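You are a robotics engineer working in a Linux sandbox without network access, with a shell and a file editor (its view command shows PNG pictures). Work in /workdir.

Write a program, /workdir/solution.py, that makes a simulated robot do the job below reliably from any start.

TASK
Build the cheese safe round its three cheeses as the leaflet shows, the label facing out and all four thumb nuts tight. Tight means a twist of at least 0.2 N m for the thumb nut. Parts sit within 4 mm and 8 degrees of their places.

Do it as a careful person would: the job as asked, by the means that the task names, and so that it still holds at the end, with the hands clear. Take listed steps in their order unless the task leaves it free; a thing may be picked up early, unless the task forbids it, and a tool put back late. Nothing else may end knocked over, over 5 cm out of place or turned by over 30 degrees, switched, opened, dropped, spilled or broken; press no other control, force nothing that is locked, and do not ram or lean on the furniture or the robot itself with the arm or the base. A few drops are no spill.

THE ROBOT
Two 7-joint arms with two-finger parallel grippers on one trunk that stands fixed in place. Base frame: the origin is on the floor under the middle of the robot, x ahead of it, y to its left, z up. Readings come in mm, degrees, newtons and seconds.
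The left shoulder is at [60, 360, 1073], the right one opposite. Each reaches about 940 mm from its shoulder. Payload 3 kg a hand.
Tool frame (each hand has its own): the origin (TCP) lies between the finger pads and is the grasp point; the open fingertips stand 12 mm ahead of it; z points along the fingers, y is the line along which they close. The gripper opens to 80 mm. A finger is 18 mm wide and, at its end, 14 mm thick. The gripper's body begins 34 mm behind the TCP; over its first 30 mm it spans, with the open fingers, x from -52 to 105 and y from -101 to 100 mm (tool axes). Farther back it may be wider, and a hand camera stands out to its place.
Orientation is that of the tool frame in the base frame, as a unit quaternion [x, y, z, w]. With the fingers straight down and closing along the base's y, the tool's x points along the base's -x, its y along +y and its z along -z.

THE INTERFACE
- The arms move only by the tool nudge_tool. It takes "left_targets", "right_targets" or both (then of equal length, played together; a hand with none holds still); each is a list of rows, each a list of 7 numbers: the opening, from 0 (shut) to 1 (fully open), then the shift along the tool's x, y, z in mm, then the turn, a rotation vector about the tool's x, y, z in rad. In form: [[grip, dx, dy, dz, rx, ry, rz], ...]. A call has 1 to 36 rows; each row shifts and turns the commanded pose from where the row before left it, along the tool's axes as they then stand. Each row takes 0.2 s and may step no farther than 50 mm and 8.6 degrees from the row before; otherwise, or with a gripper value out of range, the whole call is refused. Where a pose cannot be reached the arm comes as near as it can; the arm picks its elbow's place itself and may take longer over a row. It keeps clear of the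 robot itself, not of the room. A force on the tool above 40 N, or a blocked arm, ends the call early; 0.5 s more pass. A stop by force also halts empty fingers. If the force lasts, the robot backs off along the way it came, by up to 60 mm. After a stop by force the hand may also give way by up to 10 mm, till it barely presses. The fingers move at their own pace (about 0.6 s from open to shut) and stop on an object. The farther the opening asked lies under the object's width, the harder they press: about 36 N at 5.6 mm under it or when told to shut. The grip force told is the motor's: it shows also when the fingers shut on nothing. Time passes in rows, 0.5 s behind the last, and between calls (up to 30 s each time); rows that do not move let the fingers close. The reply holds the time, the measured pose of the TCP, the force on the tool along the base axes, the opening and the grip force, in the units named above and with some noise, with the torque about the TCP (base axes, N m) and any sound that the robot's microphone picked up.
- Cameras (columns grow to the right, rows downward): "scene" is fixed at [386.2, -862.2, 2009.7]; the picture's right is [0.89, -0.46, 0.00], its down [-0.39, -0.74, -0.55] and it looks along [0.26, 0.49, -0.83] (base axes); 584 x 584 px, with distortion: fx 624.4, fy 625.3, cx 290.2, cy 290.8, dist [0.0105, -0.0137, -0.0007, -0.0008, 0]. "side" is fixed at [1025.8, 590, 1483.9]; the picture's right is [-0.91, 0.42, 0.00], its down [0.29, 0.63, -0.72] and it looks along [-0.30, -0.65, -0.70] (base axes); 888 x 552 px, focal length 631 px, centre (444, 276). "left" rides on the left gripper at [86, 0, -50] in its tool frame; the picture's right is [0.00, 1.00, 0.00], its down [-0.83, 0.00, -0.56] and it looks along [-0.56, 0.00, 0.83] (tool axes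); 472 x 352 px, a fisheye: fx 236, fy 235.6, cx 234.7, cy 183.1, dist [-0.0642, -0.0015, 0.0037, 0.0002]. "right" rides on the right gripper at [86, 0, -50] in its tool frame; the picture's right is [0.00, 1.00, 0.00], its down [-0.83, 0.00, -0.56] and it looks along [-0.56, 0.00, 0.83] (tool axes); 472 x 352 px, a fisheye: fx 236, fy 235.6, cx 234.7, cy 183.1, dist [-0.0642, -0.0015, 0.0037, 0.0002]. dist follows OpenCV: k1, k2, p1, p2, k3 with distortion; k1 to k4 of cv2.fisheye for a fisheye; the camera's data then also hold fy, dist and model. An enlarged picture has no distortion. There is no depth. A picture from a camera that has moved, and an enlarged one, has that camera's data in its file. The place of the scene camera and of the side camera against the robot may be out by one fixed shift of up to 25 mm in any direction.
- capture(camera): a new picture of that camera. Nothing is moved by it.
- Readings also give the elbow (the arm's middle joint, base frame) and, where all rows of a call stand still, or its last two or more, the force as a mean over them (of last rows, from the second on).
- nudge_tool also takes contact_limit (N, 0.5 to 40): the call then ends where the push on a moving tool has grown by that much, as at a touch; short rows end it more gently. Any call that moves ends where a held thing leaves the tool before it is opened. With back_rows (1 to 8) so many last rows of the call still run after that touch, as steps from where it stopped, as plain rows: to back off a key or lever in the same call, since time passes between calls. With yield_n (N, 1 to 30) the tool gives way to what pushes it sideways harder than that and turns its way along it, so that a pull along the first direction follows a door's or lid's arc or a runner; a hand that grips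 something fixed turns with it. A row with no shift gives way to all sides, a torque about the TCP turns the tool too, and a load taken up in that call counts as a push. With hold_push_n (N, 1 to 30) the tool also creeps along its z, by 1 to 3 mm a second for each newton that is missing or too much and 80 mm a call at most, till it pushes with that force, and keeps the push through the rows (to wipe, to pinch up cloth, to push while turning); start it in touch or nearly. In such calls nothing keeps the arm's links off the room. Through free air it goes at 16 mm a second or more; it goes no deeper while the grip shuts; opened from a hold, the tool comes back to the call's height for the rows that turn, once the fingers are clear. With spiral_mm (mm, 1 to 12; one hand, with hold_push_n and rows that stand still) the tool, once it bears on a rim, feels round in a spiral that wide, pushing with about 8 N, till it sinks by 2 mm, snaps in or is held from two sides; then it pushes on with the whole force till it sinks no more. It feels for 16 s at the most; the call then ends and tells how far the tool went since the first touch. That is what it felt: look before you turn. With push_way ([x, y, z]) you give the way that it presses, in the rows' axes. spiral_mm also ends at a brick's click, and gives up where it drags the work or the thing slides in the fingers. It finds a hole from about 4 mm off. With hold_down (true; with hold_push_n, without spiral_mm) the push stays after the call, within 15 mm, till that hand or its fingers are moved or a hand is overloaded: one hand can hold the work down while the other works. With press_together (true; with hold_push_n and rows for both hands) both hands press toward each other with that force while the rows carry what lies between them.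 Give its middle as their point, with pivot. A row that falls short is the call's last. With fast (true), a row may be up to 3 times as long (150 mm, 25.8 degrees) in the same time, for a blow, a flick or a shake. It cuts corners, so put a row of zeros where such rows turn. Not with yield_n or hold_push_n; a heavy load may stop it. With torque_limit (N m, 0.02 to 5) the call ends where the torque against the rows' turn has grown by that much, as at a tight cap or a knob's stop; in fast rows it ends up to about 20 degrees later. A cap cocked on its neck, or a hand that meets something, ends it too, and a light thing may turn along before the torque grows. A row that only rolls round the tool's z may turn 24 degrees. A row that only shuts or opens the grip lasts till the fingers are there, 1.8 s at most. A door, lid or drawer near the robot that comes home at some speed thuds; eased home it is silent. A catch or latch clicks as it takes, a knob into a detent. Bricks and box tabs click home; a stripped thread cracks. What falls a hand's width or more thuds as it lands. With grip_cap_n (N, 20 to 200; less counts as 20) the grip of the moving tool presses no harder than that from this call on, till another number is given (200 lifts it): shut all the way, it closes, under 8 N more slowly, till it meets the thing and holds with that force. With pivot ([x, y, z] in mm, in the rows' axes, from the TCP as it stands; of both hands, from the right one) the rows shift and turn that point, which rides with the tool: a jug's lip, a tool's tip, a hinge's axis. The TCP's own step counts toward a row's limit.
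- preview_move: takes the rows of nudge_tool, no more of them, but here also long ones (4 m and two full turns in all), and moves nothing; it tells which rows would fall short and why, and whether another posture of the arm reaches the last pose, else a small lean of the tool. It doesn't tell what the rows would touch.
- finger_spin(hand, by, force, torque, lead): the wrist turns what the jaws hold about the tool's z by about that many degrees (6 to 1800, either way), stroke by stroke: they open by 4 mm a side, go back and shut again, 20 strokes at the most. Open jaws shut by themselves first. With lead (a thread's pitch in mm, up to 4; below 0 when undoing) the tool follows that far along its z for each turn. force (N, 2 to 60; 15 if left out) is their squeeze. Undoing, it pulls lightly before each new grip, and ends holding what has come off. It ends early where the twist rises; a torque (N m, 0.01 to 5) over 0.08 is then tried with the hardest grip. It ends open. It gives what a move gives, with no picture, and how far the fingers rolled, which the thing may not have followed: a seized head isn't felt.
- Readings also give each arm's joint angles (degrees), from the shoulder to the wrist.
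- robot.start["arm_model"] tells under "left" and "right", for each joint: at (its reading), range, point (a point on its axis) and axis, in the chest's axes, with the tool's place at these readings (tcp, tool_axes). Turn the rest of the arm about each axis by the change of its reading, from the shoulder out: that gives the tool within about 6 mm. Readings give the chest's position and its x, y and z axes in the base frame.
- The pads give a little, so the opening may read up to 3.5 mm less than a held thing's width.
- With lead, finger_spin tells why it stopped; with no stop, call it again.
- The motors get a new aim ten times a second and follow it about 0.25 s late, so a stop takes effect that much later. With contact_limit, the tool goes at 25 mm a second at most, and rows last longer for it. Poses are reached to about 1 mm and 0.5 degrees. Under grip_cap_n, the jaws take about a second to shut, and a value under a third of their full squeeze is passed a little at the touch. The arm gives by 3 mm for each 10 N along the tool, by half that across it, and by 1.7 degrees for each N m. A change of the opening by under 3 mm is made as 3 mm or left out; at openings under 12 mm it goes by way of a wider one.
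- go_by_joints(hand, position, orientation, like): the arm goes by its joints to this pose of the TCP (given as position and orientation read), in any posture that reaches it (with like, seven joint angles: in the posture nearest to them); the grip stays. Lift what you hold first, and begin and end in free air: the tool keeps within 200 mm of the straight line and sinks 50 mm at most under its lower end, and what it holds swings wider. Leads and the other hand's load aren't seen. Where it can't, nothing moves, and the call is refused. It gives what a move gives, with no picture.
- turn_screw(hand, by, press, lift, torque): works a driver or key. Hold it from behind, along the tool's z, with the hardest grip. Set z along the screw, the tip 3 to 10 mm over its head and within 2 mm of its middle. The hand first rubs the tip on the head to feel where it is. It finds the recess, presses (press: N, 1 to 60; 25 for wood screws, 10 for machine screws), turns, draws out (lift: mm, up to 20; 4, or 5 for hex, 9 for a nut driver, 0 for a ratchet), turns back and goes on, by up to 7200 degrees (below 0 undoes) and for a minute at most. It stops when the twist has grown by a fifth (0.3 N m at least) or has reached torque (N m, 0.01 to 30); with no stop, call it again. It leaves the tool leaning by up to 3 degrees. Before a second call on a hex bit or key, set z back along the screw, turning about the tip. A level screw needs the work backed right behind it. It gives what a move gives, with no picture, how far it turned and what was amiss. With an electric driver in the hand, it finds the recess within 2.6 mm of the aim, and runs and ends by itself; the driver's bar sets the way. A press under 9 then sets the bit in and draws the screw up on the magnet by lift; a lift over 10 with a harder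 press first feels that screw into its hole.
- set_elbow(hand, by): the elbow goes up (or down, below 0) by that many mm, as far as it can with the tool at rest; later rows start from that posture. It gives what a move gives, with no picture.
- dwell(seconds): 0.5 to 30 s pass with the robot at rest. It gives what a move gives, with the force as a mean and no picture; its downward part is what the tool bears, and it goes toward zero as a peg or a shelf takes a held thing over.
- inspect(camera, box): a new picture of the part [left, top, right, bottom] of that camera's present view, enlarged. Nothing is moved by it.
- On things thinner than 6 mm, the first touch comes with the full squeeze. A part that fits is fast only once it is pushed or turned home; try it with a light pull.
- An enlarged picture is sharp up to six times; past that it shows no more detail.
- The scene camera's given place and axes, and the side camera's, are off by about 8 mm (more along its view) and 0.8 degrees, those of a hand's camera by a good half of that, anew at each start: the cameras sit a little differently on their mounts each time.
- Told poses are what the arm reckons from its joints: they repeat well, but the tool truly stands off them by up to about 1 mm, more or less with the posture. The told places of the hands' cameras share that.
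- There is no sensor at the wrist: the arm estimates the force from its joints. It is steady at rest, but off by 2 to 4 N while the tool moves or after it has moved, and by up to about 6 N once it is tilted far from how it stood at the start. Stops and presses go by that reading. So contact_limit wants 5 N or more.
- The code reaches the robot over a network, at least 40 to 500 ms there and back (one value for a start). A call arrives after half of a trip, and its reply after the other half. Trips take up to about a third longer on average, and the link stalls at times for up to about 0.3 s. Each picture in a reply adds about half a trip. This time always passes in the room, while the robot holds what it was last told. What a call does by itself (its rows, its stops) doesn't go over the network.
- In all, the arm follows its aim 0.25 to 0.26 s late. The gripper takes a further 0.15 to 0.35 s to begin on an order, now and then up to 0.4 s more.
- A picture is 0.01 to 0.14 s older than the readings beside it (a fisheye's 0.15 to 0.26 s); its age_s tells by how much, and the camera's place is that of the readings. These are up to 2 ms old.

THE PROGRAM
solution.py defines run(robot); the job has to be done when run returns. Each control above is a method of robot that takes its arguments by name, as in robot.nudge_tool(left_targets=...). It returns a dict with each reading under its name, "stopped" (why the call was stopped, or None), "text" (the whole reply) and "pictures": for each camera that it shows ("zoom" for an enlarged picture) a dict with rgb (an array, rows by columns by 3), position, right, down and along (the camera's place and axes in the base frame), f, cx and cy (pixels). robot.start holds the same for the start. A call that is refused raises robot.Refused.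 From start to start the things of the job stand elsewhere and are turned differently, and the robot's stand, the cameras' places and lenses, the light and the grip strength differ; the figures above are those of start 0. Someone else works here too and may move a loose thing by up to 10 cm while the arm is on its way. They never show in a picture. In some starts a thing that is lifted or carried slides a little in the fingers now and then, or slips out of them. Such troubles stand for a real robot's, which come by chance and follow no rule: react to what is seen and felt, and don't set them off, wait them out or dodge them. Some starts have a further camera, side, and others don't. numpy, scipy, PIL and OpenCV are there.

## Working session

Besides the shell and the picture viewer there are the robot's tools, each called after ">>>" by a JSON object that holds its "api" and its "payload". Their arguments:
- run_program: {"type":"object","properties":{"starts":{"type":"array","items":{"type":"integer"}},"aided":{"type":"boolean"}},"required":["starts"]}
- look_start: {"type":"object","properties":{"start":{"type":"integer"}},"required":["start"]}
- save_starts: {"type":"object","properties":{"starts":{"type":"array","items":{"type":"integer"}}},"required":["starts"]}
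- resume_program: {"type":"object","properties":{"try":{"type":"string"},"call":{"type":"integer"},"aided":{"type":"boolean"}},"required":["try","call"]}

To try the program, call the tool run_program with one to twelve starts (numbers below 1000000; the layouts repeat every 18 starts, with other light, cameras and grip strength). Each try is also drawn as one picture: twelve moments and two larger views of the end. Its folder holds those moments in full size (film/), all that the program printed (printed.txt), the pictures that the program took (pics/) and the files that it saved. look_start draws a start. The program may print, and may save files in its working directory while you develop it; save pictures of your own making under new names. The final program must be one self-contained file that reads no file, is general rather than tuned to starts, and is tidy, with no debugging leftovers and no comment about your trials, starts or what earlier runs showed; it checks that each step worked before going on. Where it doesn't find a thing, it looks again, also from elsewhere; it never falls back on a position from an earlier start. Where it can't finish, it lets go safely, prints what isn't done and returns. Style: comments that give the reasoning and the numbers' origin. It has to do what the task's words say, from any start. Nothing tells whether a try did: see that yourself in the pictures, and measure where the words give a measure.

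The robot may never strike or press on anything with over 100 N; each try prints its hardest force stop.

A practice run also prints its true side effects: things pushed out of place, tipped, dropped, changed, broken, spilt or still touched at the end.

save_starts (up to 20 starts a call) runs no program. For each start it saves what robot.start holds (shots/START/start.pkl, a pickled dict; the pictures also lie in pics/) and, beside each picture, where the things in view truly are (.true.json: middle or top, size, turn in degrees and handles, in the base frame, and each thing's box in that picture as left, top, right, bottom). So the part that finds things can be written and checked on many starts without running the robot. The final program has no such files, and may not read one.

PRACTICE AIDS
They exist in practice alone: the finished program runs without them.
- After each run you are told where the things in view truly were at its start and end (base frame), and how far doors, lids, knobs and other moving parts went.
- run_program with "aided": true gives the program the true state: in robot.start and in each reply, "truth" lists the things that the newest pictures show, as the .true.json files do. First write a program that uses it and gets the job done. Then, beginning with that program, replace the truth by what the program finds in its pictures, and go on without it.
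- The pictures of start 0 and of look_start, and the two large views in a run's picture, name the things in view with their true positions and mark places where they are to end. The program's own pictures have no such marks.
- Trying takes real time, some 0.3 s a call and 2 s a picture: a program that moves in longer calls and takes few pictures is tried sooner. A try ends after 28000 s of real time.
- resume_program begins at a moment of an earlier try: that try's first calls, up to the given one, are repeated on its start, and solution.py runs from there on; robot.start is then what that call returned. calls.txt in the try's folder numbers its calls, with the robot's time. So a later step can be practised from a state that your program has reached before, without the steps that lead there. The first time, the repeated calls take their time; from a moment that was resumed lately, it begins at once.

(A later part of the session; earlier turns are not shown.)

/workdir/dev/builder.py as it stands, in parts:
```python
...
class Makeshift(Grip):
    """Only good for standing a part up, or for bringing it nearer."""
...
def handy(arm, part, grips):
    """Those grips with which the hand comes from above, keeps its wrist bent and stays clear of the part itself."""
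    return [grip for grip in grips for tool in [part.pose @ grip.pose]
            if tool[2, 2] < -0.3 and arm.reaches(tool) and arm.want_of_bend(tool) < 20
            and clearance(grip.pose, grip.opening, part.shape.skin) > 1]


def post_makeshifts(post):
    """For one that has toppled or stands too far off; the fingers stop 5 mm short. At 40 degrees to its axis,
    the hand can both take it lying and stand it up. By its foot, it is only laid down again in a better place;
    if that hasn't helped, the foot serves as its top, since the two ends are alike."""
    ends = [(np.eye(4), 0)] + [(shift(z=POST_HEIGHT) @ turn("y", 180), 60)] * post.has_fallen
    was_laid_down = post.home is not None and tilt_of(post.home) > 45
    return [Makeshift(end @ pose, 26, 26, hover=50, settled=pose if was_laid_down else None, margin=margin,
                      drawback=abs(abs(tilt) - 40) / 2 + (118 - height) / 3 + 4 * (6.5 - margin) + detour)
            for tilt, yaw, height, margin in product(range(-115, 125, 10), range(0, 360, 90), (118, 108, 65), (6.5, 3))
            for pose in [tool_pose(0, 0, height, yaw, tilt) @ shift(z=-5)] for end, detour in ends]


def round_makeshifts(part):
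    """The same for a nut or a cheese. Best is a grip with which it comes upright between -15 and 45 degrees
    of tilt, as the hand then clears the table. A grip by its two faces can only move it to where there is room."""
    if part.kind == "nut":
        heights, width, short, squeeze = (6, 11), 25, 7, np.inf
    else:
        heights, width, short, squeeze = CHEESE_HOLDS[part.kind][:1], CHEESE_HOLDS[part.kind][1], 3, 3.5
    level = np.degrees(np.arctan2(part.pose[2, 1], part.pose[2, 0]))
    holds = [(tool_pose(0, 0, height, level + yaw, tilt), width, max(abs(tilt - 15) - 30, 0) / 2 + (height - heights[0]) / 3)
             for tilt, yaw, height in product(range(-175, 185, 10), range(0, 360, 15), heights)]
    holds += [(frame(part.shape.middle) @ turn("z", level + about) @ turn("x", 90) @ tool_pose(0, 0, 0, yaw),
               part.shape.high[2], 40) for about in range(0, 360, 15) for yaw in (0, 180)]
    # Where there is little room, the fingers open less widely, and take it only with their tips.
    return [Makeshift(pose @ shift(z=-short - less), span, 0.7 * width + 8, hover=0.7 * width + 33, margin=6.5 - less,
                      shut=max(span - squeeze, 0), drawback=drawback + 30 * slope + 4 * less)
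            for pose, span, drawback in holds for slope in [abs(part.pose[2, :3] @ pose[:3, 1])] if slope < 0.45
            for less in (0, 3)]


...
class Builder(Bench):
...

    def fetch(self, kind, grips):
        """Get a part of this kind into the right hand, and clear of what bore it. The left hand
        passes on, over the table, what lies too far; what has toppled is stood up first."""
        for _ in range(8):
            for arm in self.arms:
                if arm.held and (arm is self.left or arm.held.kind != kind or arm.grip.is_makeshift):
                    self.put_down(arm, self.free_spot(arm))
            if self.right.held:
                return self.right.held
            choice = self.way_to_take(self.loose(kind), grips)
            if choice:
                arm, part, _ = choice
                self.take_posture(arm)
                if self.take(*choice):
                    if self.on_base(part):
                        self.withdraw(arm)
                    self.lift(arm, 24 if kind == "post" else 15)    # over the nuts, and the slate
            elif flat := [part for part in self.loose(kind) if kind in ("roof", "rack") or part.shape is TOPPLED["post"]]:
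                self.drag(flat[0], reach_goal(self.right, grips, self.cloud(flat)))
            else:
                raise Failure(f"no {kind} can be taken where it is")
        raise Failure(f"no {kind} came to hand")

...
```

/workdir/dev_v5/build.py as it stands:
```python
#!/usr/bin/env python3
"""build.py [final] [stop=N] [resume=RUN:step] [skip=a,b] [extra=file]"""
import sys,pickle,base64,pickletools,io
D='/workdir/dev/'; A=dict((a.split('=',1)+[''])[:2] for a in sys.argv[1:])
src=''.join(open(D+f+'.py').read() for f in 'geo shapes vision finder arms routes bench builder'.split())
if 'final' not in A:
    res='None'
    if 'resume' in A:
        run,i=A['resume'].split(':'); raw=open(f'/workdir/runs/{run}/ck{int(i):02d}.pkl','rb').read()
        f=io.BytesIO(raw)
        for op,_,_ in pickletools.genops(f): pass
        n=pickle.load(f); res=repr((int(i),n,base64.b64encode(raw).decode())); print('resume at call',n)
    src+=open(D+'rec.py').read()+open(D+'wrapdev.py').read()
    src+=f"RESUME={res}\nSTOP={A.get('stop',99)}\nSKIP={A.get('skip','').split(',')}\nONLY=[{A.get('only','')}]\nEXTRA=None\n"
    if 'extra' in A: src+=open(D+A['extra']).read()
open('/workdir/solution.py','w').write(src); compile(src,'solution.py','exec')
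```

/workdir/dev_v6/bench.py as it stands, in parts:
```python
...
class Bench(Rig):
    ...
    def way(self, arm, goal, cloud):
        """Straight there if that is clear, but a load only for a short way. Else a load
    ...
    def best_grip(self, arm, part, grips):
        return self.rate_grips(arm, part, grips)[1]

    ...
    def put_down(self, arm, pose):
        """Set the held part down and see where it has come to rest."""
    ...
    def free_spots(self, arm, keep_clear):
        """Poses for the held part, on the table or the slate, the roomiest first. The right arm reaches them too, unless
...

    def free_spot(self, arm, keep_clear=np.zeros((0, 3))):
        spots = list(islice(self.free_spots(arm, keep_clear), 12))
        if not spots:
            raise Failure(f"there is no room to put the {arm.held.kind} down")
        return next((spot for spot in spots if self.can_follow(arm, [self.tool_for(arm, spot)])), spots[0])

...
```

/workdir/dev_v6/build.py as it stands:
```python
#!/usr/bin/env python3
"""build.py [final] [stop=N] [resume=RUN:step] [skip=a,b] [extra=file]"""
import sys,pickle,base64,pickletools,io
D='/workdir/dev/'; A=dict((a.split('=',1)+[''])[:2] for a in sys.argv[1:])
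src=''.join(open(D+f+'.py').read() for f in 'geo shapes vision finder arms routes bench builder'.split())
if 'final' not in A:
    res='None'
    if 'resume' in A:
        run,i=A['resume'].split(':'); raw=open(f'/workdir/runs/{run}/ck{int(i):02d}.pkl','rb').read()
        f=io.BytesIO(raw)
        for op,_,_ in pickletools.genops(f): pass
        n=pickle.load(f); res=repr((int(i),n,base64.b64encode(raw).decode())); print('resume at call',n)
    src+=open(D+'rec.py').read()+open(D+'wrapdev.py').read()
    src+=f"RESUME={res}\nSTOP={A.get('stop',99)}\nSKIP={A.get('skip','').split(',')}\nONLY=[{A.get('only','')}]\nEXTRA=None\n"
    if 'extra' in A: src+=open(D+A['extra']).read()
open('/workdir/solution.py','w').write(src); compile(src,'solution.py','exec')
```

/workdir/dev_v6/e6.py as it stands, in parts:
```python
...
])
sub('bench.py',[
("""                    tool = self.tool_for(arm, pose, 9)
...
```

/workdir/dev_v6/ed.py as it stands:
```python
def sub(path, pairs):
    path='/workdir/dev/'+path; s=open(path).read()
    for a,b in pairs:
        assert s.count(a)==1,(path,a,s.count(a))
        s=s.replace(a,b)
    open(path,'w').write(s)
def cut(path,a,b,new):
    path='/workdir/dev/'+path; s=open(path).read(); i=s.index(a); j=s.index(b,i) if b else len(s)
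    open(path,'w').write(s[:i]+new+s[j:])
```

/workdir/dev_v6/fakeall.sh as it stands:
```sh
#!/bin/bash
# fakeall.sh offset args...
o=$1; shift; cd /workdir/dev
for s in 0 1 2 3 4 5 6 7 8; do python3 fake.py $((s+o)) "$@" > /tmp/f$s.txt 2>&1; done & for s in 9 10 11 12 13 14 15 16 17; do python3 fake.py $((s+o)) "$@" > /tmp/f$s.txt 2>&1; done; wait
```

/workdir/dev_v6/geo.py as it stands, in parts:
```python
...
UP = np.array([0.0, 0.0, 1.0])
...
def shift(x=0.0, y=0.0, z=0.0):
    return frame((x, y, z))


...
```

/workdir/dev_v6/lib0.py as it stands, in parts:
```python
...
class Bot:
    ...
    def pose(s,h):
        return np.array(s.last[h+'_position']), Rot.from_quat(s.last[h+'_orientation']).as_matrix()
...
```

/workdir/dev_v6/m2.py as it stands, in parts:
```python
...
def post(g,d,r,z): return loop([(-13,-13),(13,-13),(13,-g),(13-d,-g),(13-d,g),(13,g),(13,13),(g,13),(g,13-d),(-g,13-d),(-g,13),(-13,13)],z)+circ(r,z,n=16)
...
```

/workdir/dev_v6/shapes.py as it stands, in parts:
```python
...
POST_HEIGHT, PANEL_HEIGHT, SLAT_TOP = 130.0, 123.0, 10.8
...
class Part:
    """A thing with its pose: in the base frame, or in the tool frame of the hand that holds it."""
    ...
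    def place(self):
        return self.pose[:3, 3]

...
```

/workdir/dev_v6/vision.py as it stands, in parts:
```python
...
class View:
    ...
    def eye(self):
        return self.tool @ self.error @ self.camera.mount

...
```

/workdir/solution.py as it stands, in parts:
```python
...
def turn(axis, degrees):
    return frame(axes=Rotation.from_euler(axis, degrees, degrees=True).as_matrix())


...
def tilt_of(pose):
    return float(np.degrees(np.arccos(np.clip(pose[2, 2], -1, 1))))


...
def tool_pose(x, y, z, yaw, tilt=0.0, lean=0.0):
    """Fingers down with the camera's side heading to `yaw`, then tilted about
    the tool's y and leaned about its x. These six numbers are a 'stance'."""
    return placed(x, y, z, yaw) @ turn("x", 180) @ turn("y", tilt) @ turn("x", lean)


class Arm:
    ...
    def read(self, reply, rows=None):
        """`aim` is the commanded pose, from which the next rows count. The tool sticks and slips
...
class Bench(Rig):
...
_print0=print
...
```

```bash
cd /workdir; for s in 3 5 10; do echo "== $s"; grep -v "preview short" /tmp/f$s.txt | cut -c1-160 | head -24; done; grep "^\[" /tmp/fake_start5/log.txt | sed 's/ F\[.*//; s/  */ /g' | cut -c1-140 | awk '/===== 8/{p=1} p' | head -60
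```

```text
== 3
0 look round 0; 1 clear the roof out of the way 21; 2 bring the base within reach 14; 3 rack 27; 4 slide the base to the work place 15; 8 post 1 39; Starting th

  search post [753. -35. 753.] yaw 125 tilt 90 t 134

  search post [750. -70. 753.] yaw -60 tilt 90 t 153

  search post [740. -40. 753.] yaw -90 tilt 90 t 172

  search post [760. -20. 753.] yaw -90 tilt 90 t 186

  search post [760. -20. 753.] yaw -90 tilt 90 t 200

  search post [760. -20. 753.] yaw -90 tilt 90 t 214

  search post [760. -20. 753.] yaw -90 tilt 90 t 228

  search post [760. -20. 753.] yaw -90 tilt 90 t 242

FAILED post 2 Failure('no post came to hand')

sim 265.5999999999998 moves 141 pics 34 cpu 19.50991678237915
RANGE left [-7, 6, -4, 113, -1, 57, -11] [5, 10, 5, 115, 1, 61, 10]
RANGE right [-21, -8, -31, 50, -23, 29, -118] [44, 71, 25, 130, 22, 80, 80]
{'roof': [362.0, 0.0, 0.0], 'rack': [704.0, 348.0, 207.0], 'post': [1472.0, 482.0, 235.0]}
== 5
0 look round 0; 1 clear the roof out of the way 22; 2 bring the base within reach 0; 3 rack 25; 4 slide the base to the work place 15; Starting the step again: 

  search post [ 741. -179.  753.] yaw 0 tilt 90 t 77

  search post [ 750. -230.  753.] yaw -0 tilt 90 t 97

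  search post [ 750. -230.  753.] yaw -0 tilt 90 t 111

  search post [ 750. -230.  753.] yaw -0 tilt 90 t 125

  search post [ 750. -230.  753.] yaw -0 tilt 90 t 139

  search post [ 750. -230.  753.] yaw -0 tilt 90 t 152

  search post [ 750. -230.  753.] yaw -0 tilt 90 t 166

  search post [ 750. -230.  753.] yaw -0 tilt 90 t 180

FAILED post 1 Failure('no post came to hand')

sim 202.9999999999999 moves 120 pics 28 cpu 7.218257904052734
RANGE left [-6, 7, -5, 113, 0, 57, -11] [4, 10, 3, 116, 1, 59, 8]
RANGE right [-28, 11, -7, 49, -24, 27, -95] [28, 72, 18, 118, 7, 81, 41]
{'roof': [407.0, 0.0, 0.0], 'rack': [800.0, 594.0, 496.0], 'post': [762.0, 0.0, 0.0]}
== 10
0 look round 0; 1 clear the roof out of the way 21; 2 bring the base within reach 0; 3 rack 25; 4 slide the base to the work place 16; 8 post 1 40; Starting the

  search post [ 772. -175.  753.] yaw 141 tilt 90 t 125

  search post [ 800. -130.  753.] yaw -90 tilt 90 t 141

  search post [790. -90. 753.] yaw -90 tilt 90 t 155

  search post [ 780. -210.  805.] yaw 0 tilt 0 t 173
9 post 2 104; Starting the step again: the held thing left the tool.

  search post [ 899. -283.  753.] yaw 139 tilt 90 t 248
Starting the step again: the held thing left the tool.

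  search post [649. 205. 753.] yaw 169 tilt 90 t 263

  search post [650. 120. 805.] yaw 0 tilt 0 t 284
10 post 3 117; 
FAILED post 4 Failure('the post can be neither taken nor slid where it is')

sim 329.1999999999999 moves 150 pics 40 cpu 15.176220417022705
RANGE left [-2, -12, -56, 84, -45, 19, -89] [81, 50, 9, 136, 10, 77, 106]
RANGE right [-28, -2, -28, 51, -67, 26, -139] [45, 65, 27, 126, 20, 84, 91]
{'roof': [364.0, 0.0, 0.0], 'rack': [800.0, 445.0, 254.0], 'post': [4471.0, 2314.0, 1838.0]}
[42 62] ===== 8 post 1
[43 66] play r16 [653. 123. 907. 245. -0. 0.] w39.0 g0
[45 68] play r1 [653. 123. 887. 245. -0. 0.] w39.0 g0
[46 70] play r6 [653. 123. 862. 245. -0. 0.] w39.0 g0
[47 71] play r1 [653. 123. 862. 245. -0. 0.] w26 g30
[48 72] play r2 [653. 123. 886. 245. -0. 0.] w26 g30
[49 72] stopped nudge_tool the held thing left the tool
[49 72] play r44 [ 743. -167. 886. 154.71 -0. 0. ] w0 g0
[49 72] PRINT Starting the step again: the held thing left the tool.
[50 73] play l2 [ 640. 470. 1020. 180. -0. 0.] w80.0 g0
[51 74] play r1 [ 743. -167. 886. 154.71 -0. 0. ] w39.0 g0
[52 77] play r10 [ 743. -167. 931. 154.71 -0. 0. ] w39.0 g0
[53 81] play r16 [ 741.05 -121.38 807.79 270.43 5. 0. ] w39.0 g0
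[55 83] play r1 [ 741.06 -123.04 788.86 270.43 5. 0. ] w39.0 g0
[56 85] play r8 [ 741.08 -125.74 757.98 270.43 5. 0. ] w39.0 g0
[57 86] play r1 [ 741.08 -125.74 757.98 270.43 5. 0. ] w26 g30
[58 87] play r2 [ 741.08 -125.74 781.98 270.43 5. 0. ] w26 g30
[60 91] play r15 [ 803.23 -230. 782.1 180. 3. 0. ] w26 g30
[62 93] play r1 [ 803.23 -230. 767.1 180. 3. 0. ] w26 g30
[63 94] play r4 [ 803.23 -230. 761.4 180. 3. 0. ] w26 g30
[64 95] play r1 [ 803.23 -230. 761.4 180. 3. 0. ] w39.0 g0
[65 97] play r3 [ 805.85 -230. 811.33 180. 3. 0. ] w39.0 g0
[66 98] play r2 [ 807.79 -230. 807.79 180. 5. 0. ] w39.0 g0
[68 99] play r1 [ 806.14 -230. 788.86 180. 5. 0. ] w39.0 g0
[69 102] play r8 [ 803.44 -230. 757.98 180. 5. 0. ] w39.0 g0
[70 103] play r1 [ 803.44 -230. 757.98 180. 5. 0. ] w26 g30
[71 104] play r2 [ 803.44 -230. 781.98 180. 5. 0. ] w26 g30
[73 105] play r2 [ 803.23 -230. 782.1 180. 3. 0. ] w26 g30
[75 107] play r1 [ 803.23 -230. 767.1 180. 3. 0. ] w26 g30
[76 108] play r4 [ 803.23 -230. 761.4 180. 3. 0. ] w26 g30
[77 109] play r1 [ 803.23 -230. 761.4 180. 3. 0. ] w39.0 g0
[78 111] play r3 [ 805.85 -230. 811.33 180. 3. 0. ] w39.0 g0
[79 112] play r2 [ 807.79 -230. 807.79 180. 5. 0. ] w39.0 g0
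[81 113] play r1 [ 806.14 -230. 788.86 180. 5. 0. ] w39.0 g0
[82 116] play r8 [ 803.44 -230. 757.98 180. 5. 0. ] w39.0 g0
[83 117] play r1 [ 803.44 -230. 757.98 180. 5. 0. ] w26 g30
[84 118] play r2 [ 803.44 -230. 781.98 180. 5. 0. ] w26 g30
[86 119] play r2 [ 803.23 -230. 782.1 180. 3. 0. ] w26 g30
[88 121] play r1 [ 803.23 -230. 767.1 180. 3. 0. ] w26 g30
[89 122] play r4 [ 803.23 -230. 761.4 180. 3. 0. ] w26 g30
[90 123] play r1 [ 803.23 -230. 761.4 180. 3. 0. ] w39.0 g0
[91 125] play r3 [ 805.85 -230. 811.33 180. 3. 0. ] w39.0 g0
[92 126] play r2 [ 807.79 -230. 807.79 180. 5. 0. ] w39.0 g0
[94 127] play r1 [ 806.14 -230. 788.86 180. 5. 0. ] w39.0 g0
[95 130] play r8 [ 803.44 -230. 757.98 180. 5. 0. ] w39.0 g0
[96 131] play r1 [ 803.44 -230. 757.98 180. 5. 0. ] w26 g30
[97 132] play r2 [ 803.44 -230. 781.98 180. 5. 0. ] w26 g30
[99 133] play r2 [ 803.23 -230. 782.1 180. 3. 0. ] w26 g30
[101 135] play r1 [ 803.23 -230. 767.1 180. 3. 0. ] w26 g30
[102 136] play r4 [ 803.23 -230. 761.4 180. 3. 0. ] w26 g30
[103 137] play r1 [ 803.23 -230. 761.4 180. 3. 0. ] w39.0 g0
[104 139] play r3 [ 805.85 -230. 811.33 180. 3. 0. ] w39.0 g0
[105 140] play r2 [ 807.79 -230. 807.79 180. 5. 0. ] w39.0 g0
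[107 141] play r1 [ 806.14 -230. 788.86 180. 5. 0. ] w39.0 g0
[108 144] play r8 [ 803.44 -230. 757.98 180. 5. 0. ] w39.0 g0
[109 145] play r1 [ 803.44 -230. 757.98 180. 5. 0. ] w26 g30
[110 146] play r2 [ 803.44 -230. 781.98 180. 5. 0. ] w26 g30
[112 147] play r2 [ 803.23 -230. 782.1 180. 3. 0. ] w26 g30
[114 148] play r1 [ 803.23 -230. 767.1 180. 3. 0. ] w26 g30
[115 150] play r4 [ 803.23 -230. 761.4 180. 3. 0. ] w26 g30
```

```bash
cd /workdir; sed -i 's/turn("y", 180), 60)\] \* post.has_fallen/turn("y", 180), 25)] * post.has_fallen/' dev/builder.py; python3 dev/build.py stop=12 "skip=goat cheese,ashed cheese,washed cheese"; cat >> solution.py <<'E'
_co9=Bench.close_on
def _c9(s,arm,part,grip):
    if grip.is_makeshift and part.kind=='post': _print0('\n  search GRIP',arm.name,'z %.0f'%grip.pose[2,3],'tilt %.0f'%tilt_of(grip.pose@turn('x',180)),'FLIP' if not np.allclose(grip.pose,grip.settled) else '')
    return _co9(s,arm,part,grip)
Bench.close_on=_c9
E
timeout 570 bash dev/fakeall.sh 0 drop=post p=0.03 n=1; for s in $(seq 0 17); do echo "$s: $(grep -oE "FAILED.{0,90}|sim [0-9]*" /tmp/f$s.txt | tr '\n' ' ') $(grep -E "GRIP|tilt 0 t" /tmp/f$s.txt | sed -E 's/  search GRIP (.)[a-z]* z/\1/; s/tilt //; s/.*search post.*/UP;/' | tr '\n' ' ')"; done
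```

```text
0: sim 444  r 66 75  UP; l 108 85  r 120 65  UP; r 65 85  r 108 85  r 118 85  r 120 65  UP; 
1: sim 379  r 108 95  r 120 65  UP; l 118 95  l 121 55  UP; l 122 45  UP; 
2: sim 624  r 12 85  r 118 95  r 118 85  r 118 85  r 119 75  UP; l 63 115  l 65 85  l 120 65  UP; r 8 135  r 118 85  r 118 95  r 109 75  UP; r 10 115  r 118 85  r 118 95  r 109 75  UP; 
3: FAILED post 2 Failure('no post came to hand') sim 265  r 117 105  r 118 85  r 118 85  r 118 85  r 118 85  r 118 85  r 118 85  r 118 85  
4: sim 400  l 66 75  UP; r 120 65  UP; r 12 85  r 118 85  r 118 85  r 118 85  r 119 75  UP; 
5: FAILED post 1 Failure('no post came to hand') sim 202  r 118 85  r 118 85  r 118 85  r 118 85  r 118 85  r 118 85  r 118 85  r 118 85  
6: sim 308  r 109 75  UP; 
7: sim 663  l 19 125  r 117 105  r 118 85  r 109 75  UP; r 116 115  r 117 105  r 109 75  UP; r 65 85  r 118 95  r 118 85  r 118 85  r 119 75  UP; r 12 85  r 65 85  r 118 85  r 118 85  r 118 85  r 120 65  UP; 
8: sim 479  r 118 85  r 108 85  r 118 85  r 118 85  r 120 65  UP; l 120 65  UP; l 9 125  l 120 65  UP; 
9: sim 460  r 8 145  r 8 145 FLIP UP; r 22 85  r 118 95  r 118 85  r 109 75  UP; r 111 55  UP; 
10: FAILED post 4 Failure('the post can be neither taken nor slid where it is') sim 329  r 118 95  r 108 85  r 119 75  UP; l 122 45  UP; 
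11: sim 423  r 120 65  UP; r 111 55  UP; r 21 105  r 108 95  r 118 85  r 118 85  r 119 75  UP; 
12: sim 536  r 65 95  r 111 55  UP; r 108 95  r 118 95  r 118 85  r 118 85  r 120 65  UP; l 18 135  l 8 135 FLIP UP; r 118 85  r 119 75  UP; 
13: sim 384  r 108 95  r 118 85  r 118 85  r 110 65  UP; l 119 75  UP; 
14: sim 511  r 10 115  r 118 95  r 110 65  UP; r 111 55  UP; r 63 115  r 65 85  r 119 75  UP; l 8 135  l 8 135 FLIP UP; 
15: sim 486  l 120 65  UP; r 118 95  r 118 95  r 119 75  UP; r 118 95  r 118 85  r 119 75  UP; r 67 65  l 121 55  UP; 
16: sim 486  r 118 95  r 118 85  r 118 85  r 119 75  UP; l 10 115  l 119 75  UP; r 122 45  UP; r 119 75  UP; 
17: sim 507  l 118 85  l 119 75  UP; l 11 105  l 66 75  l 119 75  UP; r 120 65  UP; r 118 95  r 120 65  UP; 
```

```bash
cd /workdir; cat > /tmp/e.py <<'E'
exec(open('/workdir/dev/ed.py').read())
cut('builder.py','def post_makeshifts(post):','def round_makeshifts','''def post_makeshifts(post):
    """For one that has toppled or stands too far off; the fingers stop 5 mm short. At about 40 degrees to its axis, 75
    at most, the hand can both take it lying and stand it up. Held otherwise, it is only laid down in a better place.
    If that hasn't helped, its foot serves as its top, since the two ends are alike."""
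    may_flip = post.home is not None and tilt_of(post.home) > 45
    ends = [(np.eye(4), 0)] + [(shift(z=POST_HEIGHT) @ turn("y", 180), 25 if may_flip else 50)] * post.has_fallen
    return [Makeshift(end @ pose, 26, 26, hover=50, settled=pose if may_flip else None, margin=margin,
                      drawback=abs(abs(tilt) - 40) / 2 + 40 * (abs(tilt) > 75) + (118 - height) / 3
                      + 4 * (6.5 - margin) + detour)
            for tilt, yaw, height, margin in product(range(-115, 125, 10), range(0, 360, 90), (118, 108, 65), (6.5, 3))
            for pose in [tool_pose(0, 0, height, yaw, tilt) @ shift(z=-5)] for end, detour in ends]


''')
sub('builder.py',[('''    def fetch(self, kind, grips):
''','''    def halfway_spot(self, arm):
        """Where to put the held part down on its way. A post that has to lie must be easy to stand up from there."""
        def suits(pose):
            if part.kind != "post" or tilt_of(pose) < 45:
                return True
            lying = Part(part.kind, pose, shape=part.shape)
            return any(self.best_grip(each, lying, handy(each, lying, grips)) for each in self.arms)

        part = arm.held
        grips = [grip for grip in post_makeshifts(part) if grip.drawback < 8] if part.kind == "post" else []
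        return self.free_spot(arm, suits=suits)

    def fetch(self, kind, grips):
'''),('''                if arm.held and (arm is self.left or arm.held.kind != kind or arm.grip.is_makeshift):
                    self.put_down(arm, self.free_spot(arm))
''','''                if arm.held and (arm is self.left or arm.held.kind != kind or arm.grip.is_makeshift):
                    self.put_down(arm, self.halfway_spot(arm))
''')])
sub('bench.py',[('''    def free_spot(self, arm, keep_clear=np.zeros((0, 3))):
        spots = list(islice(self.free_spots(arm, keep_clear), 12))
        if not spots:
''','''    def free_spot(self, arm, keep_clear=np.zeros((0, 3)), suits=lambda pose: True):
        """One of the roomiest; if possible one that suits, and to which the arm has a way."""
        spots = (list(islice(filter(suits, islice(self.free_spots(arm, keep_clear), 400)), 12))
                 or list(islice(self.free_spots(arm, keep_clear), 12)))
        if not spots:
''')])
E
python3 /tmp/e.py; grep -n "has_fallen" -A4 dev/shapes.py dev/vision.py dev/geo.py | head -30; cat > /tmp/pm.sh <<'X'
cd /workdir; python3 dev/build.py stop=12 "skip=goat cheese,ashed cheese,washed cheese"; cat >> solution.py <<'E'
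_co9=Bench.close_on
def _c9(s,arm,part,grip):
    if grip.is_makeshift and part.kind=='post': _print0('\n  search GRIP',arm.name,'z %.0f'%grip.pose[2,3],'tilt %.0f'%tilt_of(grip.pose@turn('x',180)),'FLIP' if not np.allclose(grip.pose,grip.settled) else '')
    return _co9(s,arm,part,grip)
Bench.close_on=_c9
E
timeout 570 bash dev/fakeall.sh $1 drop=post p=0.03 n=1; for s in $(seq 0 17); do echo "$s: $(grep -oE "FAILED.{0,90}|sim [0-9]*|cpu [0-9]*" /tmp/f$s.txt | tr '\n' ' ') $(grep -E "GRIP|tilt 0 t" /tmp/f$s.txt | sed -E 's/  search GRIP (.)[a-z]* z/\1/; s/tilt //; s/.*search post.*/UP;/' | tr '\n' ' ')"; done
X
bash /tmp/pm.sh 0
```

```text
dev/shapes.py:254:    def has_fallen(self):
dev/shapes.py-255-        return tilt_of(self.pose) > 45
dev/shapes.py-256-
dev/shapes.py-257-    def footprint(self):
dev/shapes.py-258-        """A level frame on the table under its middle, and its half lengths in that frame."""
0: sim 431 cpu 65  r 66 75  UP; l 66 75  l 120 65  UP; r 11 105  r 122 45  UP; 
1: sim 396 cpu 26  r 108 95  l 121 55  UP; l 10 115  r 122 35  UP; l 122 45  UP; 
2: sim 513 cpu 76  r 12 85  r 121 55  UP; l 63 115  r 122 35  UP; l 66 75  l 120 65  UP; r 10 115  r 121 55  UP; 
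3: sim 371 cpu 34  l 19 125  r 112 45  UP; l 10 115  l 121 55  UP; 
4: sim 369 cpu 41  l 66 75  UP; r 120 65  UP; r 12 85  r 120 65  UP; 
5: sim 502 cpu 44  r 67 65  r 120 65  UP; l 12 85  l 122 45  UP; r 9 125  r 121 55  UP; l 122 45  UP; 
6: sim 308 cpu 10  r 109 75  UP; 
7: sim 517 cpu 90  l 19 125  l 10 115 FLIP UP; l 20 115  l 10 115 FLIP UP; r 65 85  r 120 65  UP; r 12 85  r 121 55  UP; 
8: sim 430 cpu 38  r 66 75  r 121 55  UP; l 120 65  UP; l 9 125  l 120 65  UP; 
9: sim 445 cpu 108  r 8 145  r 8 145 FLIP UP; r 22 85  r 121 55  UP; r 111 55  UP; 
10: FAILED post 4 Failure('the post can be neither taken nor slid where it is') sim 336 cpu 21  r 118 95  l 120 65  UP; l 122 45  UP; 
11: sim 384 cpu 29  r 120 65  UP; r 111 55  UP; r 21 105  r 10 115 FLIP UP; 
12: sim 535 cpu 93  l 63 115  r 66 75  l 111 55  UP; r 108 95  r 121 55  UP; r 67 65  l 110 65  UP; r 66 75  UP; 
13: sim 361 cpu 17  r 108 95  r 121 55  UP; l 119 75  UP; 
14: sim 501 cpu 112  l 66 75  l 110 65  UP; r 111 55  UP; r 63 115  r 121 55  UP; l 8 135  l 122 45  UP; 
15: sim 474 cpu 71  l 120 65  UP; r 118 95  l 121 55  UP; r 10 115  r 119 75  UP; r 67 65  l 121 55  UP; 
16: sim 454 cpu 29  r 118 95  r 111 55  UP; l 10 115  r 122 35  UP; r 122 45  UP; r 119 75  UP; 
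17: sim 478 cpu 50  l 109 75  UP; l 11 105  l 66 75  l 111 55  UP; r 120 65  UP; r 118 95  r 121 55  UP; 
```

```bash
cd /workdir; ls; wc -l dev/{geo,shapes,vision,finder,arms,routes,bench,builder}.py; cat dev/build.py
```

```text
dev
dev_v1
dev_v2
dev_v3
dev_v4
dev_v5
dev_v6
pics
runs
shots
solution.py
start0
    98 dev/geo.py
   277 dev/shapes.py
   401 dev/vision.py
   346 dev/finder.py
   218 dev/arms.py
   170 dev/routes.py
   445 dev/bench.py
  1002 dev/builder.py
  2957 total
#!/usr/bin/env python3
"""build.py [final] [stop=N] [resume=RUN:step] [skip=a,b] [extra=file]"""
import sys,pickle,base64,pickletools,io
D='/workdir/dev/'; A=dict((a.split('=',1)+[''])[:2] for a in sys.argv[1:])
src=''.join(open(D+f+'.py').read() for f in 'geo shapes vision finder arms routes bench builder'.split())
if 'final' not in A:
    res='None'
    if 'resume' in A:
        run,i=A['resume'].split(':'); raw=open(f'/workdir/runs/{run}/ck{int(i):02d}.pkl','rb').read()
        f=io.BytesIO(raw)
        for op,_,_ in pickletools.genops(f): pass
        n=pickle.load(f); res=repr((int(i),n,base64.b64encode(raw).decode())); print('resume at call',n)
    src+=open(D+'rec.py').read()+open(D+'wrapdev.py').read()
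    src+=f"RESUME={res}\nSTOP={A.get('stop',99)}\nSKIP={A.get('skip','').split(',')}\nONLY=[{A.get('only','')}]\nEXTRA=None\n"
    if 'extra' in A: src+=open(D+A['extra']).read()
open('/workdir/solution.py','w').write(src); compile(src,'solution.py','exec')
```

```bash
cd /workdir; cat dev/geo.py dev/shapes.py
```

```text
from contextlib import suppress
from functools import cache, partial
from itertools import chain, islice, permutations, product

import cv2
import numpy as np
from scipy.ndimage import gaussian_filter1d
from scipy.sparse import coo_matrix
from scipy.sparse.csgraph import dijkstra
from scipy.spatial.transform import Rotation

# ----------------------------------------------------------------------------
# Poses: 4 x 4 matrices in the base frame, mm
# ----------------------------------------------------------------------------

UP = np.array([0.0, 0.0, 1.0])


def frame(position=(0, 0, 0), axes=np.eye(3)):
    pose = np.eye(4)
    pose[:3, :3], pose[:3, 3] = axes, position
    return pose


def turn(axis, degrees):
    return frame(axes=Rotation.from_euler(axis, degrees, degrees=True).as_matrix())


def shift(x=0.0, y=0.0, z=0.0):
    return frame((x, y, z))


def placed(x, y, z, yaw):
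    return shift(x, y, z) @ turn("z", yaw)


def unit(vectors):
    return vectors / np.linalg.norm(vectors, axis=-1, keepdims=True)


def from_step(step):
    """The pose of a small step: three shifts, then a rotation vector."""
    return frame(step[:3], Rotation.from_rotvec(step[3:]).as_matrix())


def to_step(pose):
    return np.r_[pose[:3, 3], Rotation.from_matrix(pose[:3, :3]).as_rotvec()]


def inverse(pose):
    return frame(-pose[:3, :3].T @ pose[:3, 3], pose[:3, :3].T)


def apply(pose, points):
    return np.asarray(points, float) @ pose[:3, :3].T + pose[:3, 3]


def wrap(degrees):
    return (degrees + 180.0) % 360.0 - 180.0


def yaw_of(pose):
    return float(np.degrees(np.arctan2(pose[1, 0], pose[0, 0])))


def tilt_of(pose):
    return float(np.degrees(np.arccos(np.clip(pose[2, 2], -1, 1))))


def raised(pose, height):
    return shift(z=height) @ pose


def gap(a, b):
    """Distance (mm) and angle (degrees) between two poses."""
    step = to_step(inverse(a) @ b)
    return float(np.linalg.norm(step[:3])), float(np.degrees(np.linalg.norm(step[3:])))


def between(a, b, share):
    return a @ from_step(share * to_step(inverse(a) @ b))


def corners(low, high):
    return np.array([[x, y, z] for x in (low[0], high[0]) for y in (low[1], high[1])
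                     for z in (low[2], high[2])], float)


def box_distances(points, boxes):
    """From each point to the nearest of the boxes; below 0 inside it."""
    outside = np.maximum(boxes[:, 0] - points[:, None], points[:, None] - boxes[:, 1])
    return (np.linalg.norm(np.maximum(outside, 0), axis=2) + np.minimum(outside.max(2), 0)).min(1)


def nearest_box(points, boxes, most):
    """The least of those distances, `most` at most."""
    near = ((points > boxes[:, 0].min(0) - most) & (points < boxes[:, 1].max(0) + most)).all(1)
    return box_distances(points[near], boxes).min(initial=most)


# ----------------------------------------------------------------------------
# The parts. Sizes are measured from enlarged pictures; each part's origin is
# the middle of its underside.
# ----------------------------------------------------------------------------

TABLE = 740.0                       # height of the table top
TABLE_AREA = ((550, -750), (990, 550))   # its usable part; the leaflet stands behind
TABLE_BLOCK = np.array([[(545, -755, 0), (1250, 555, TABLE)]])   # what the hands keep out of
FLOOR, DECK, ROD_TOP = 14.0, 20.0, 166.0  # base: recess and sockets, top face, rod tips
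RODS = [(95, 70), (-95, 70), (95, -70), (-95, -70)]
POST_HEIGHT, PANEL_HEIGHT, SLAT_TOP = 130.0, 123.0, 10.8
GROOVE = 7.0                        # from a post's middle to the floor of a groove
RAIL = 109.0                        # a panel's top rail begins at this height
EAVES = FLOOR + POST_HEIGHT         # the roof lies on the posts
ROOF = 10.0                         # its thickness
SLATE_TOP, STAND_FLOOR = 8.0, 8.0   # what the cheeses and the panels stand on at first


def outline(points, z):
    return [((*a, z), (*b, z)) for a, b in zip(points, points[1:] + points[:1])]


def rectangle(half_x, half_y, z, at=(0, 0)):
    return outline([(at[0] + sx * half_x, at[1] + sy * half_y)
                    for sx, sy in ((-1, -1), (1, -1), (1, 1), (-1, 1))], z)


def circle(radius, z, at=(0, 0)):
    angles = np.arange(16) * np.pi / 8
    return outline([(at[0] + radius * np.cos(a), at[1] + radius * np.sin(a)) for a in angles], z)


def block(half_x, half_y, low, high, at=(0, 0)):
    return (at[0] - half_x, at[1] - half_y, low), (at[0] + half_x, at[1] + half_y, high)


def uprights(points, low, high):
    return [((*p, low), (*p, high)) for p in points]


def block_edges(half_x, half_y, low, high, at=(0, 0)):
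    foot = rectangle(half_x, half_y, low, at)
    return foot + rectangle(half_x, half_y, high, at) + uprights([a[:2] for a, _ in foot], low, high)


def along_edges(edges, spacing):
    """Points on the edges, with the edges' directions there."""
    points, directions = [np.zeros((0, 3))], [np.zeros((0, 3))]
    for a, b in np.array(edges, float):
        length = np.linalg.norm(b - a)
        count = max(1, round(length / spacing))
        points.append(a + np.outer((np.arange(count) + 0.5) / count, b - a))
        directions.append(np.tile((b - a) / length, (count, 1)))
    return np.vstack(points), np.vstack(directions)


def lattice(low, high, spacing):
    ticks = [np.linspace(a, b, int(np.ceil((b - a) / spacing)) + 1) for a, b in zip(low, high)]
    return np.stack(np.meshgrid(*ticks, indexing="ij"), -1).reshape(-1, len(ticks))


def skin_of(boxes, rounds=(), spacing=7.0):
    """Points on the faces of boxes and turned bodies; they stand for them in clearance checks."""
    points = []
    for low, high in boxes:
        inner = lattice(low, high, spacing)
        points.append(inner[(np.isclose(inner, low) | np.isclose(inner, high)).any(1)])
    for x, y, profile in rounds:
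        line = np.array([(0, profile[0][1]), *profile, (0, profile[-1][1])])
        for a, b in zip(line, line[1:]):
            points += [[(x + r * np.cos(angle), y + r * np.sin(angle), z) for angle in np.arange(0, 6.28, 6.28 / int(r + 2))]
                       for r, z in np.linspace(a, b, int(np.linalg.norm(b - a) / spacing) + 2)[1:]]
    return np.vstack(points)


class Shape:
    """Boxes hide things and are in the way, edges are what a picture shows.
    Rounds are turned bodies (x, y, [(radius, z), ...]), seen by their outline.
    `face_edges` lie on a thin part's faces and run together when it is seen edge-on.
    `top` is the height of the face seen from above, `bore` the radius kept
    clear of its dark middle, `period` the turn after which it looks the same."""

    def __init__(self, boxes=(), edges=(), rounds=(), face_edges=(), spacing=5.0,
                 top=None, colour=None, bore=0.0, period=180):
        self.boxes = np.array(boxes, float).reshape(-1, 2, 3)
        self.points, self.directions = along_edges(edges, spacing)
        self.on_faces = along_edges(face_edges, spacing)
        self.spacing, self.top, self.colour, self.bore, self.period = spacing, top, colour, bore, period
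        angles = np.arange(40) * np.pi / 20
        self.rounds = [np.array([(x + r * np.cos(a), y + r * np.sin(a), z)
                                 for r, z in profile for a in angles]) for x, y, profile in rounds]
        around = [(body.min(0), body.max(0)) for body in self.rounds]
        self.bulk = np.array(list(self.boxes) + around)
        self.low, self.high = self.bulk[:, 0].min(0), self.bulk[:, 1].max(0)
        self.skin = skin_of(self.boxes, rounds)
        # Points 3 mm inside: two thin parts in one plane would hardly reach into each other's skin.
        cores = [(np.minimum(low + 3, high - 3), high - 3) for low, high in self.boxes]
        self.core = np.vstack([skin_of([box]) for box in cores] + [self.bulk.mean(1)])
        self.hull = np.vstack([corners(*box) for box in self.boxes] + self.rounds)
        self.middle = UP * self.high[2] / 2
        self.is_round = not len(self.boxes)

    def resting(self, attitude):
        """Turned like this, with its middle over the origin and its lowest point on the plane."""
        x, y, _ = apply(attitude, self.middle)
        return shift(-x, -y, -apply(attitude, self.hull)[:, 2].min()) @ attitude

    def seen_from(self, eye):
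        """Edge points and directions for an eye at this place of the shape's frame."""
        points, directions = [self.points], [self.directions]
        if abs(eye[1]) > 25:
            points.append(self.on_faces[0])
            directions.append(self.on_faces[1])
        for body in self.rounds:
            rays = body - eye
            ahead = rays.mean(0) / np.linalg.norm(rays.mean(0))
            across = np.linalg.svd(ahead[None])[2][1:]
            flat = rays @ across.T / np.maximum(rays @ ahead, 1.0)[:, None]
            rim = body[cv2.convexHull((1000 * flat).astype(np.float32), returnPoints=False)[:, 0]]
            more = along_edges(list(zip(rim, np.roll(rim, -1, 0))), self.spacing)
            points.append(more[0])
            directions.append(more[1])
        return np.vstack(points), np.vstack(directions)


class RodEnd(Shape):
    """Only the two flanks count: the rings of a rod's tip and of its hole are too easily mixed up."""

    def seen_from(self, eye):
        points, directions = super().seen_from(eye)
        flanks = np.abs(directions[:, 2]) > 0.9
        return points[flanks], directions[flanks]


class FlatPanel(Shape):
    """A panel that lies shows only its upper face clearly: its outline, and that of the gauze."""

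    def __init__(self, standing):
        half = standing.high[0]
        rings = [[(-x, 0, z), (x, 0, z), (x, 0, PANEL_HEIGHT - z), (-x, 0, PANEL_HEIGHT - z)]
                 for x, z in ((half, 0), (half - 19.3, 15))]
        super().__init__(standing.boxes, [(ring[i - 1], ring[i]) for ring in rings for i in range(4)],
                         spacing=4.0, colour=standing.colour)

    def seen_from(self, eye):
        return self.points + (0, 3 * np.sign(eye[1]), 0), self.directions


def base_shape():
    """A board's foot is lost in its shadow, so only the top's edges count."""
    edges = rectangle(118, 93, DECK) + rectangle(87.25, 46.35, DECK)
    for rod in RODS:
        edges += rectangle(13.9, 13.9, DECK, rod)
    rods = [(*rod, [(2.7, FLOOR), (2.8, ROD_TOP - 1), (2, ROD_TOP)]) for rod in RODS]
    return Shape([block(118, 93, 0, DECK)], edges, rods, top=DECK, colour="wood")


def rack_shape():
    boxes = [block(78, 45, 5, SLAT_TOP)]
    edges = [((-76, y, SLAT_TOP), (76, y, SLAT_TOP))
             for slat in range(6) for y in (15.4 * slat - 45, 15.4 * slat - 32)]
    for end in (-82, 82):
        boxes.append(block(4, 45, 0, 28, (end, 0)))
        edges += block_edges(3.85, 44.85, 0, 27.7, (end, 0))    # the bars' edges are eased
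    return Shape(boxes, edges, top=SLAT_TOP, colour="pale wood")


def post_section(half=13, groove=4):
    """The grooves, 8 wide and 6 deep, lie in the +x and +y faces."""
    return [(-half, -half), (half, -half), (half, -groove), (GROOVE, -groove), (GROOVE, groove), (half, groove),
            (half, half), (groove, half), (groove, GROOVE), (-groove, GROOVE), (-groove, half), (-half, half)]


def post_top_shape():
    """Only the top face, with its eased edges: among the walls the rest of a post misleads more than it tells."""
    return Shape([block(13, 13, -1, 0)], outline(post_section(12.85, 4.1), 0) + circle(4.1, 0), spacing=1.2)


def post_shape():
    section = post_section()
    edges = outline(section, POST_HEIGHT) + circle(4.05, POST_HEIGHT) + outline(section, 0)
    edges += uprights([p for p in section if 13 in np.abs(p)], 0, POST_HEIGHT)
    pieces = [(-13, -13, 7, 7), (7, -13, 13, -4), (-13, 7, -4, 13), (4, 4, 13, 13)]
    boxes = [((a, b, 0), (c, d, POST_HEIGHT)) for a, b, c, d in pieces]
    return Shape(boxes, edges, spacing=2.5, top=POST_HEIGHT, colour="wood", bore=6.0, period=360)


def panel_shape(half, colour):
    """A frame 6 thick with rails of 14 and stiles of 20; the gauze hides nothing."""
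    boxes = [block(half, 3, 0, 14), block(half, 3, RAIL, PANEL_HEIGHT),
             block(10, 3, 14, RAIL, (10 - half, 0)), block(10, 3, 14, RAIL, (half - 10, 0))]
    # Seen edge-on, only the corners and the top rail's joint tell how high it is: more points there.
    marks = [((x, y - 0.25, z), (x, y + 0.25, z))
             for x in (-half, half) for z in (0, RAIL, PANEL_HEIGHT) for y in np.linspace(-1.8, 1.8, 7)]
    edges = block_edges(half, 3.2, 0, PANEL_HEIGHT)     # the bright wood bleeds over its edges by 0.2 mm
    return Shape(boxes, edges + marks, face_edges=block_edges(half - 20, 3, 14, RAIL),
                 spacing=4.0, top=PANEL_HEIGHT, colour=colour)


def roof_shape():
    edges = rectangle(118, 93, ROOF)
    for rod in RODS:
        edges += circle(4.0, ROOF, rod)
    return Shape([block(118, 93, 0, ROOF), block(45, 8, ROOF, 34)], edges, top=ROOF, colour="wood")


def turned_shape(profile, top, colour):
    return Shape(rounds=[(0, 0, profile)], spacing=2.0, top=top, colour=colour, period=1)


SHAPES = {
    "base": base_shape(),
    "rack": rack_shape(),
    "post": post_shape(),
    "post top": post_top_shape(),
    "roof": roof_shape(),
    "long panel": panel_shape(87, "cream"),
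    "short panel": panel_shape(62, "cream"),
    "labelled panel": panel_shape(87, "blue"),
    "nut": turned_shape([(11.7, 0), (12.3, 0.6), (12.3, 12.8), (10.4, 15.2), (6, 17.3), (1, 18)], 13.0, "brass"),
    "goat cheese": turned_shape([(18.5, 0), (21.3, 3), (22.4, 10), (22.4, 18), (21, 27), (18, 30.5)], 20.0, "white"),
    "washed cheese": turned_shape([(19, 0), (21.3, 3), (22, 10), (22, 24), (21, 33), (18, 36)], 22.0, "orange"),
    "ashed cheese": turned_shape([(20, 0), (22, 3), (21.5, 8), (13.5, 44), (10, 47.5)], 22.0, "grey"),
    "slate": Shape([block(115, 35, 0, SLATE_TOP)], rectangle(115, 35, SLATE_TOP), top=SLATE_TOP, colour="dark"),
    "stand": Shape([block(53, 34, 0, 32)]),     # the piece of the stand under one panel
    "rod end": RodEnd(rounds=[(0, 0, [(2.95, -9), (2.95, -2)])], spacing=0.5),
}
PANELS = ("labelled panel", "long panel", "short panel")
# How the tall parts look once they have toppled. A post's grooves may lie on any side, so they are left out.
TOPPLED = {kind: FlatPanel(SHAPES[kind]) for kind in PANELS}
TOPPLED["post"] = Shape([block(13, 13, 0, POST_HEIGHT)], block_edges(13, 13, 0, POST_HEIGHT), spacing=2.5, colour="wood")


class Part:
    """A thing with its pose: in the base frame, or in the tool frame of the hand that holds it."""

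    def __init__(self, kind, pose, hand=None, shape=None):
        self.kind, self.pose, self.hand = kind, pose, hand
        self.shape = shape or SHAPES[kind]
        self.home = None        # where it last stood on the table, once it has been taken
        self.seat = None        # its pose on the base, once it is built in

    @property
    def place(self):
        return self.pose[:3, 3]

    @property
    def middle(self):
        return apply(self.pose, self.shape.middle)

    @property
    def has_fallen(self):
        return tilt_of(self.pose) > 45

    def footprint(self):
        """A level frame on the table under its middle, and its half lengths in that frame."""
        level = placed(*self.middle[:2], TABLE, yaw_of(self.pose))
        return level, np.abs(apply(inverse(level) @ self.pose, self.shape.hull)).max(0)[:2]


def hand_boxes(opening):
    """The gripper in its tool frame: body, flange, the wrist on whichever side it may be, a box
    on the body's back, the camera on its stalk; last, three boxes for each finger."""
    boxes = [block(24, 102, -48, -34), block(35, 104, -160, -48), block(46, 46, -170, -95), block(110, 110, -290, -170),
             ((-52, -17, -100), (-24, 17, -40)), ((24, -6, -105), (85, 6, -56)), ((74, -13, -80), (110, 13, -39))]
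    for side in (-1, 1):
        boxes.append(block(9, 7, -6, 12, (0, side * (opening / 2 + 7))))
        boxes.append(block(10.5, 10, -20, -6, (0, side * (opening / 2 + 11))))
        boxes.append(block(10.5, 13, -34, -20, (0, side * (opening / 2 + 14))))
    return np.array(boxes, float)


@cache
def hand_skin(opening):
    return skin_of(hand_boxes(opening), spacing=10.0)
```

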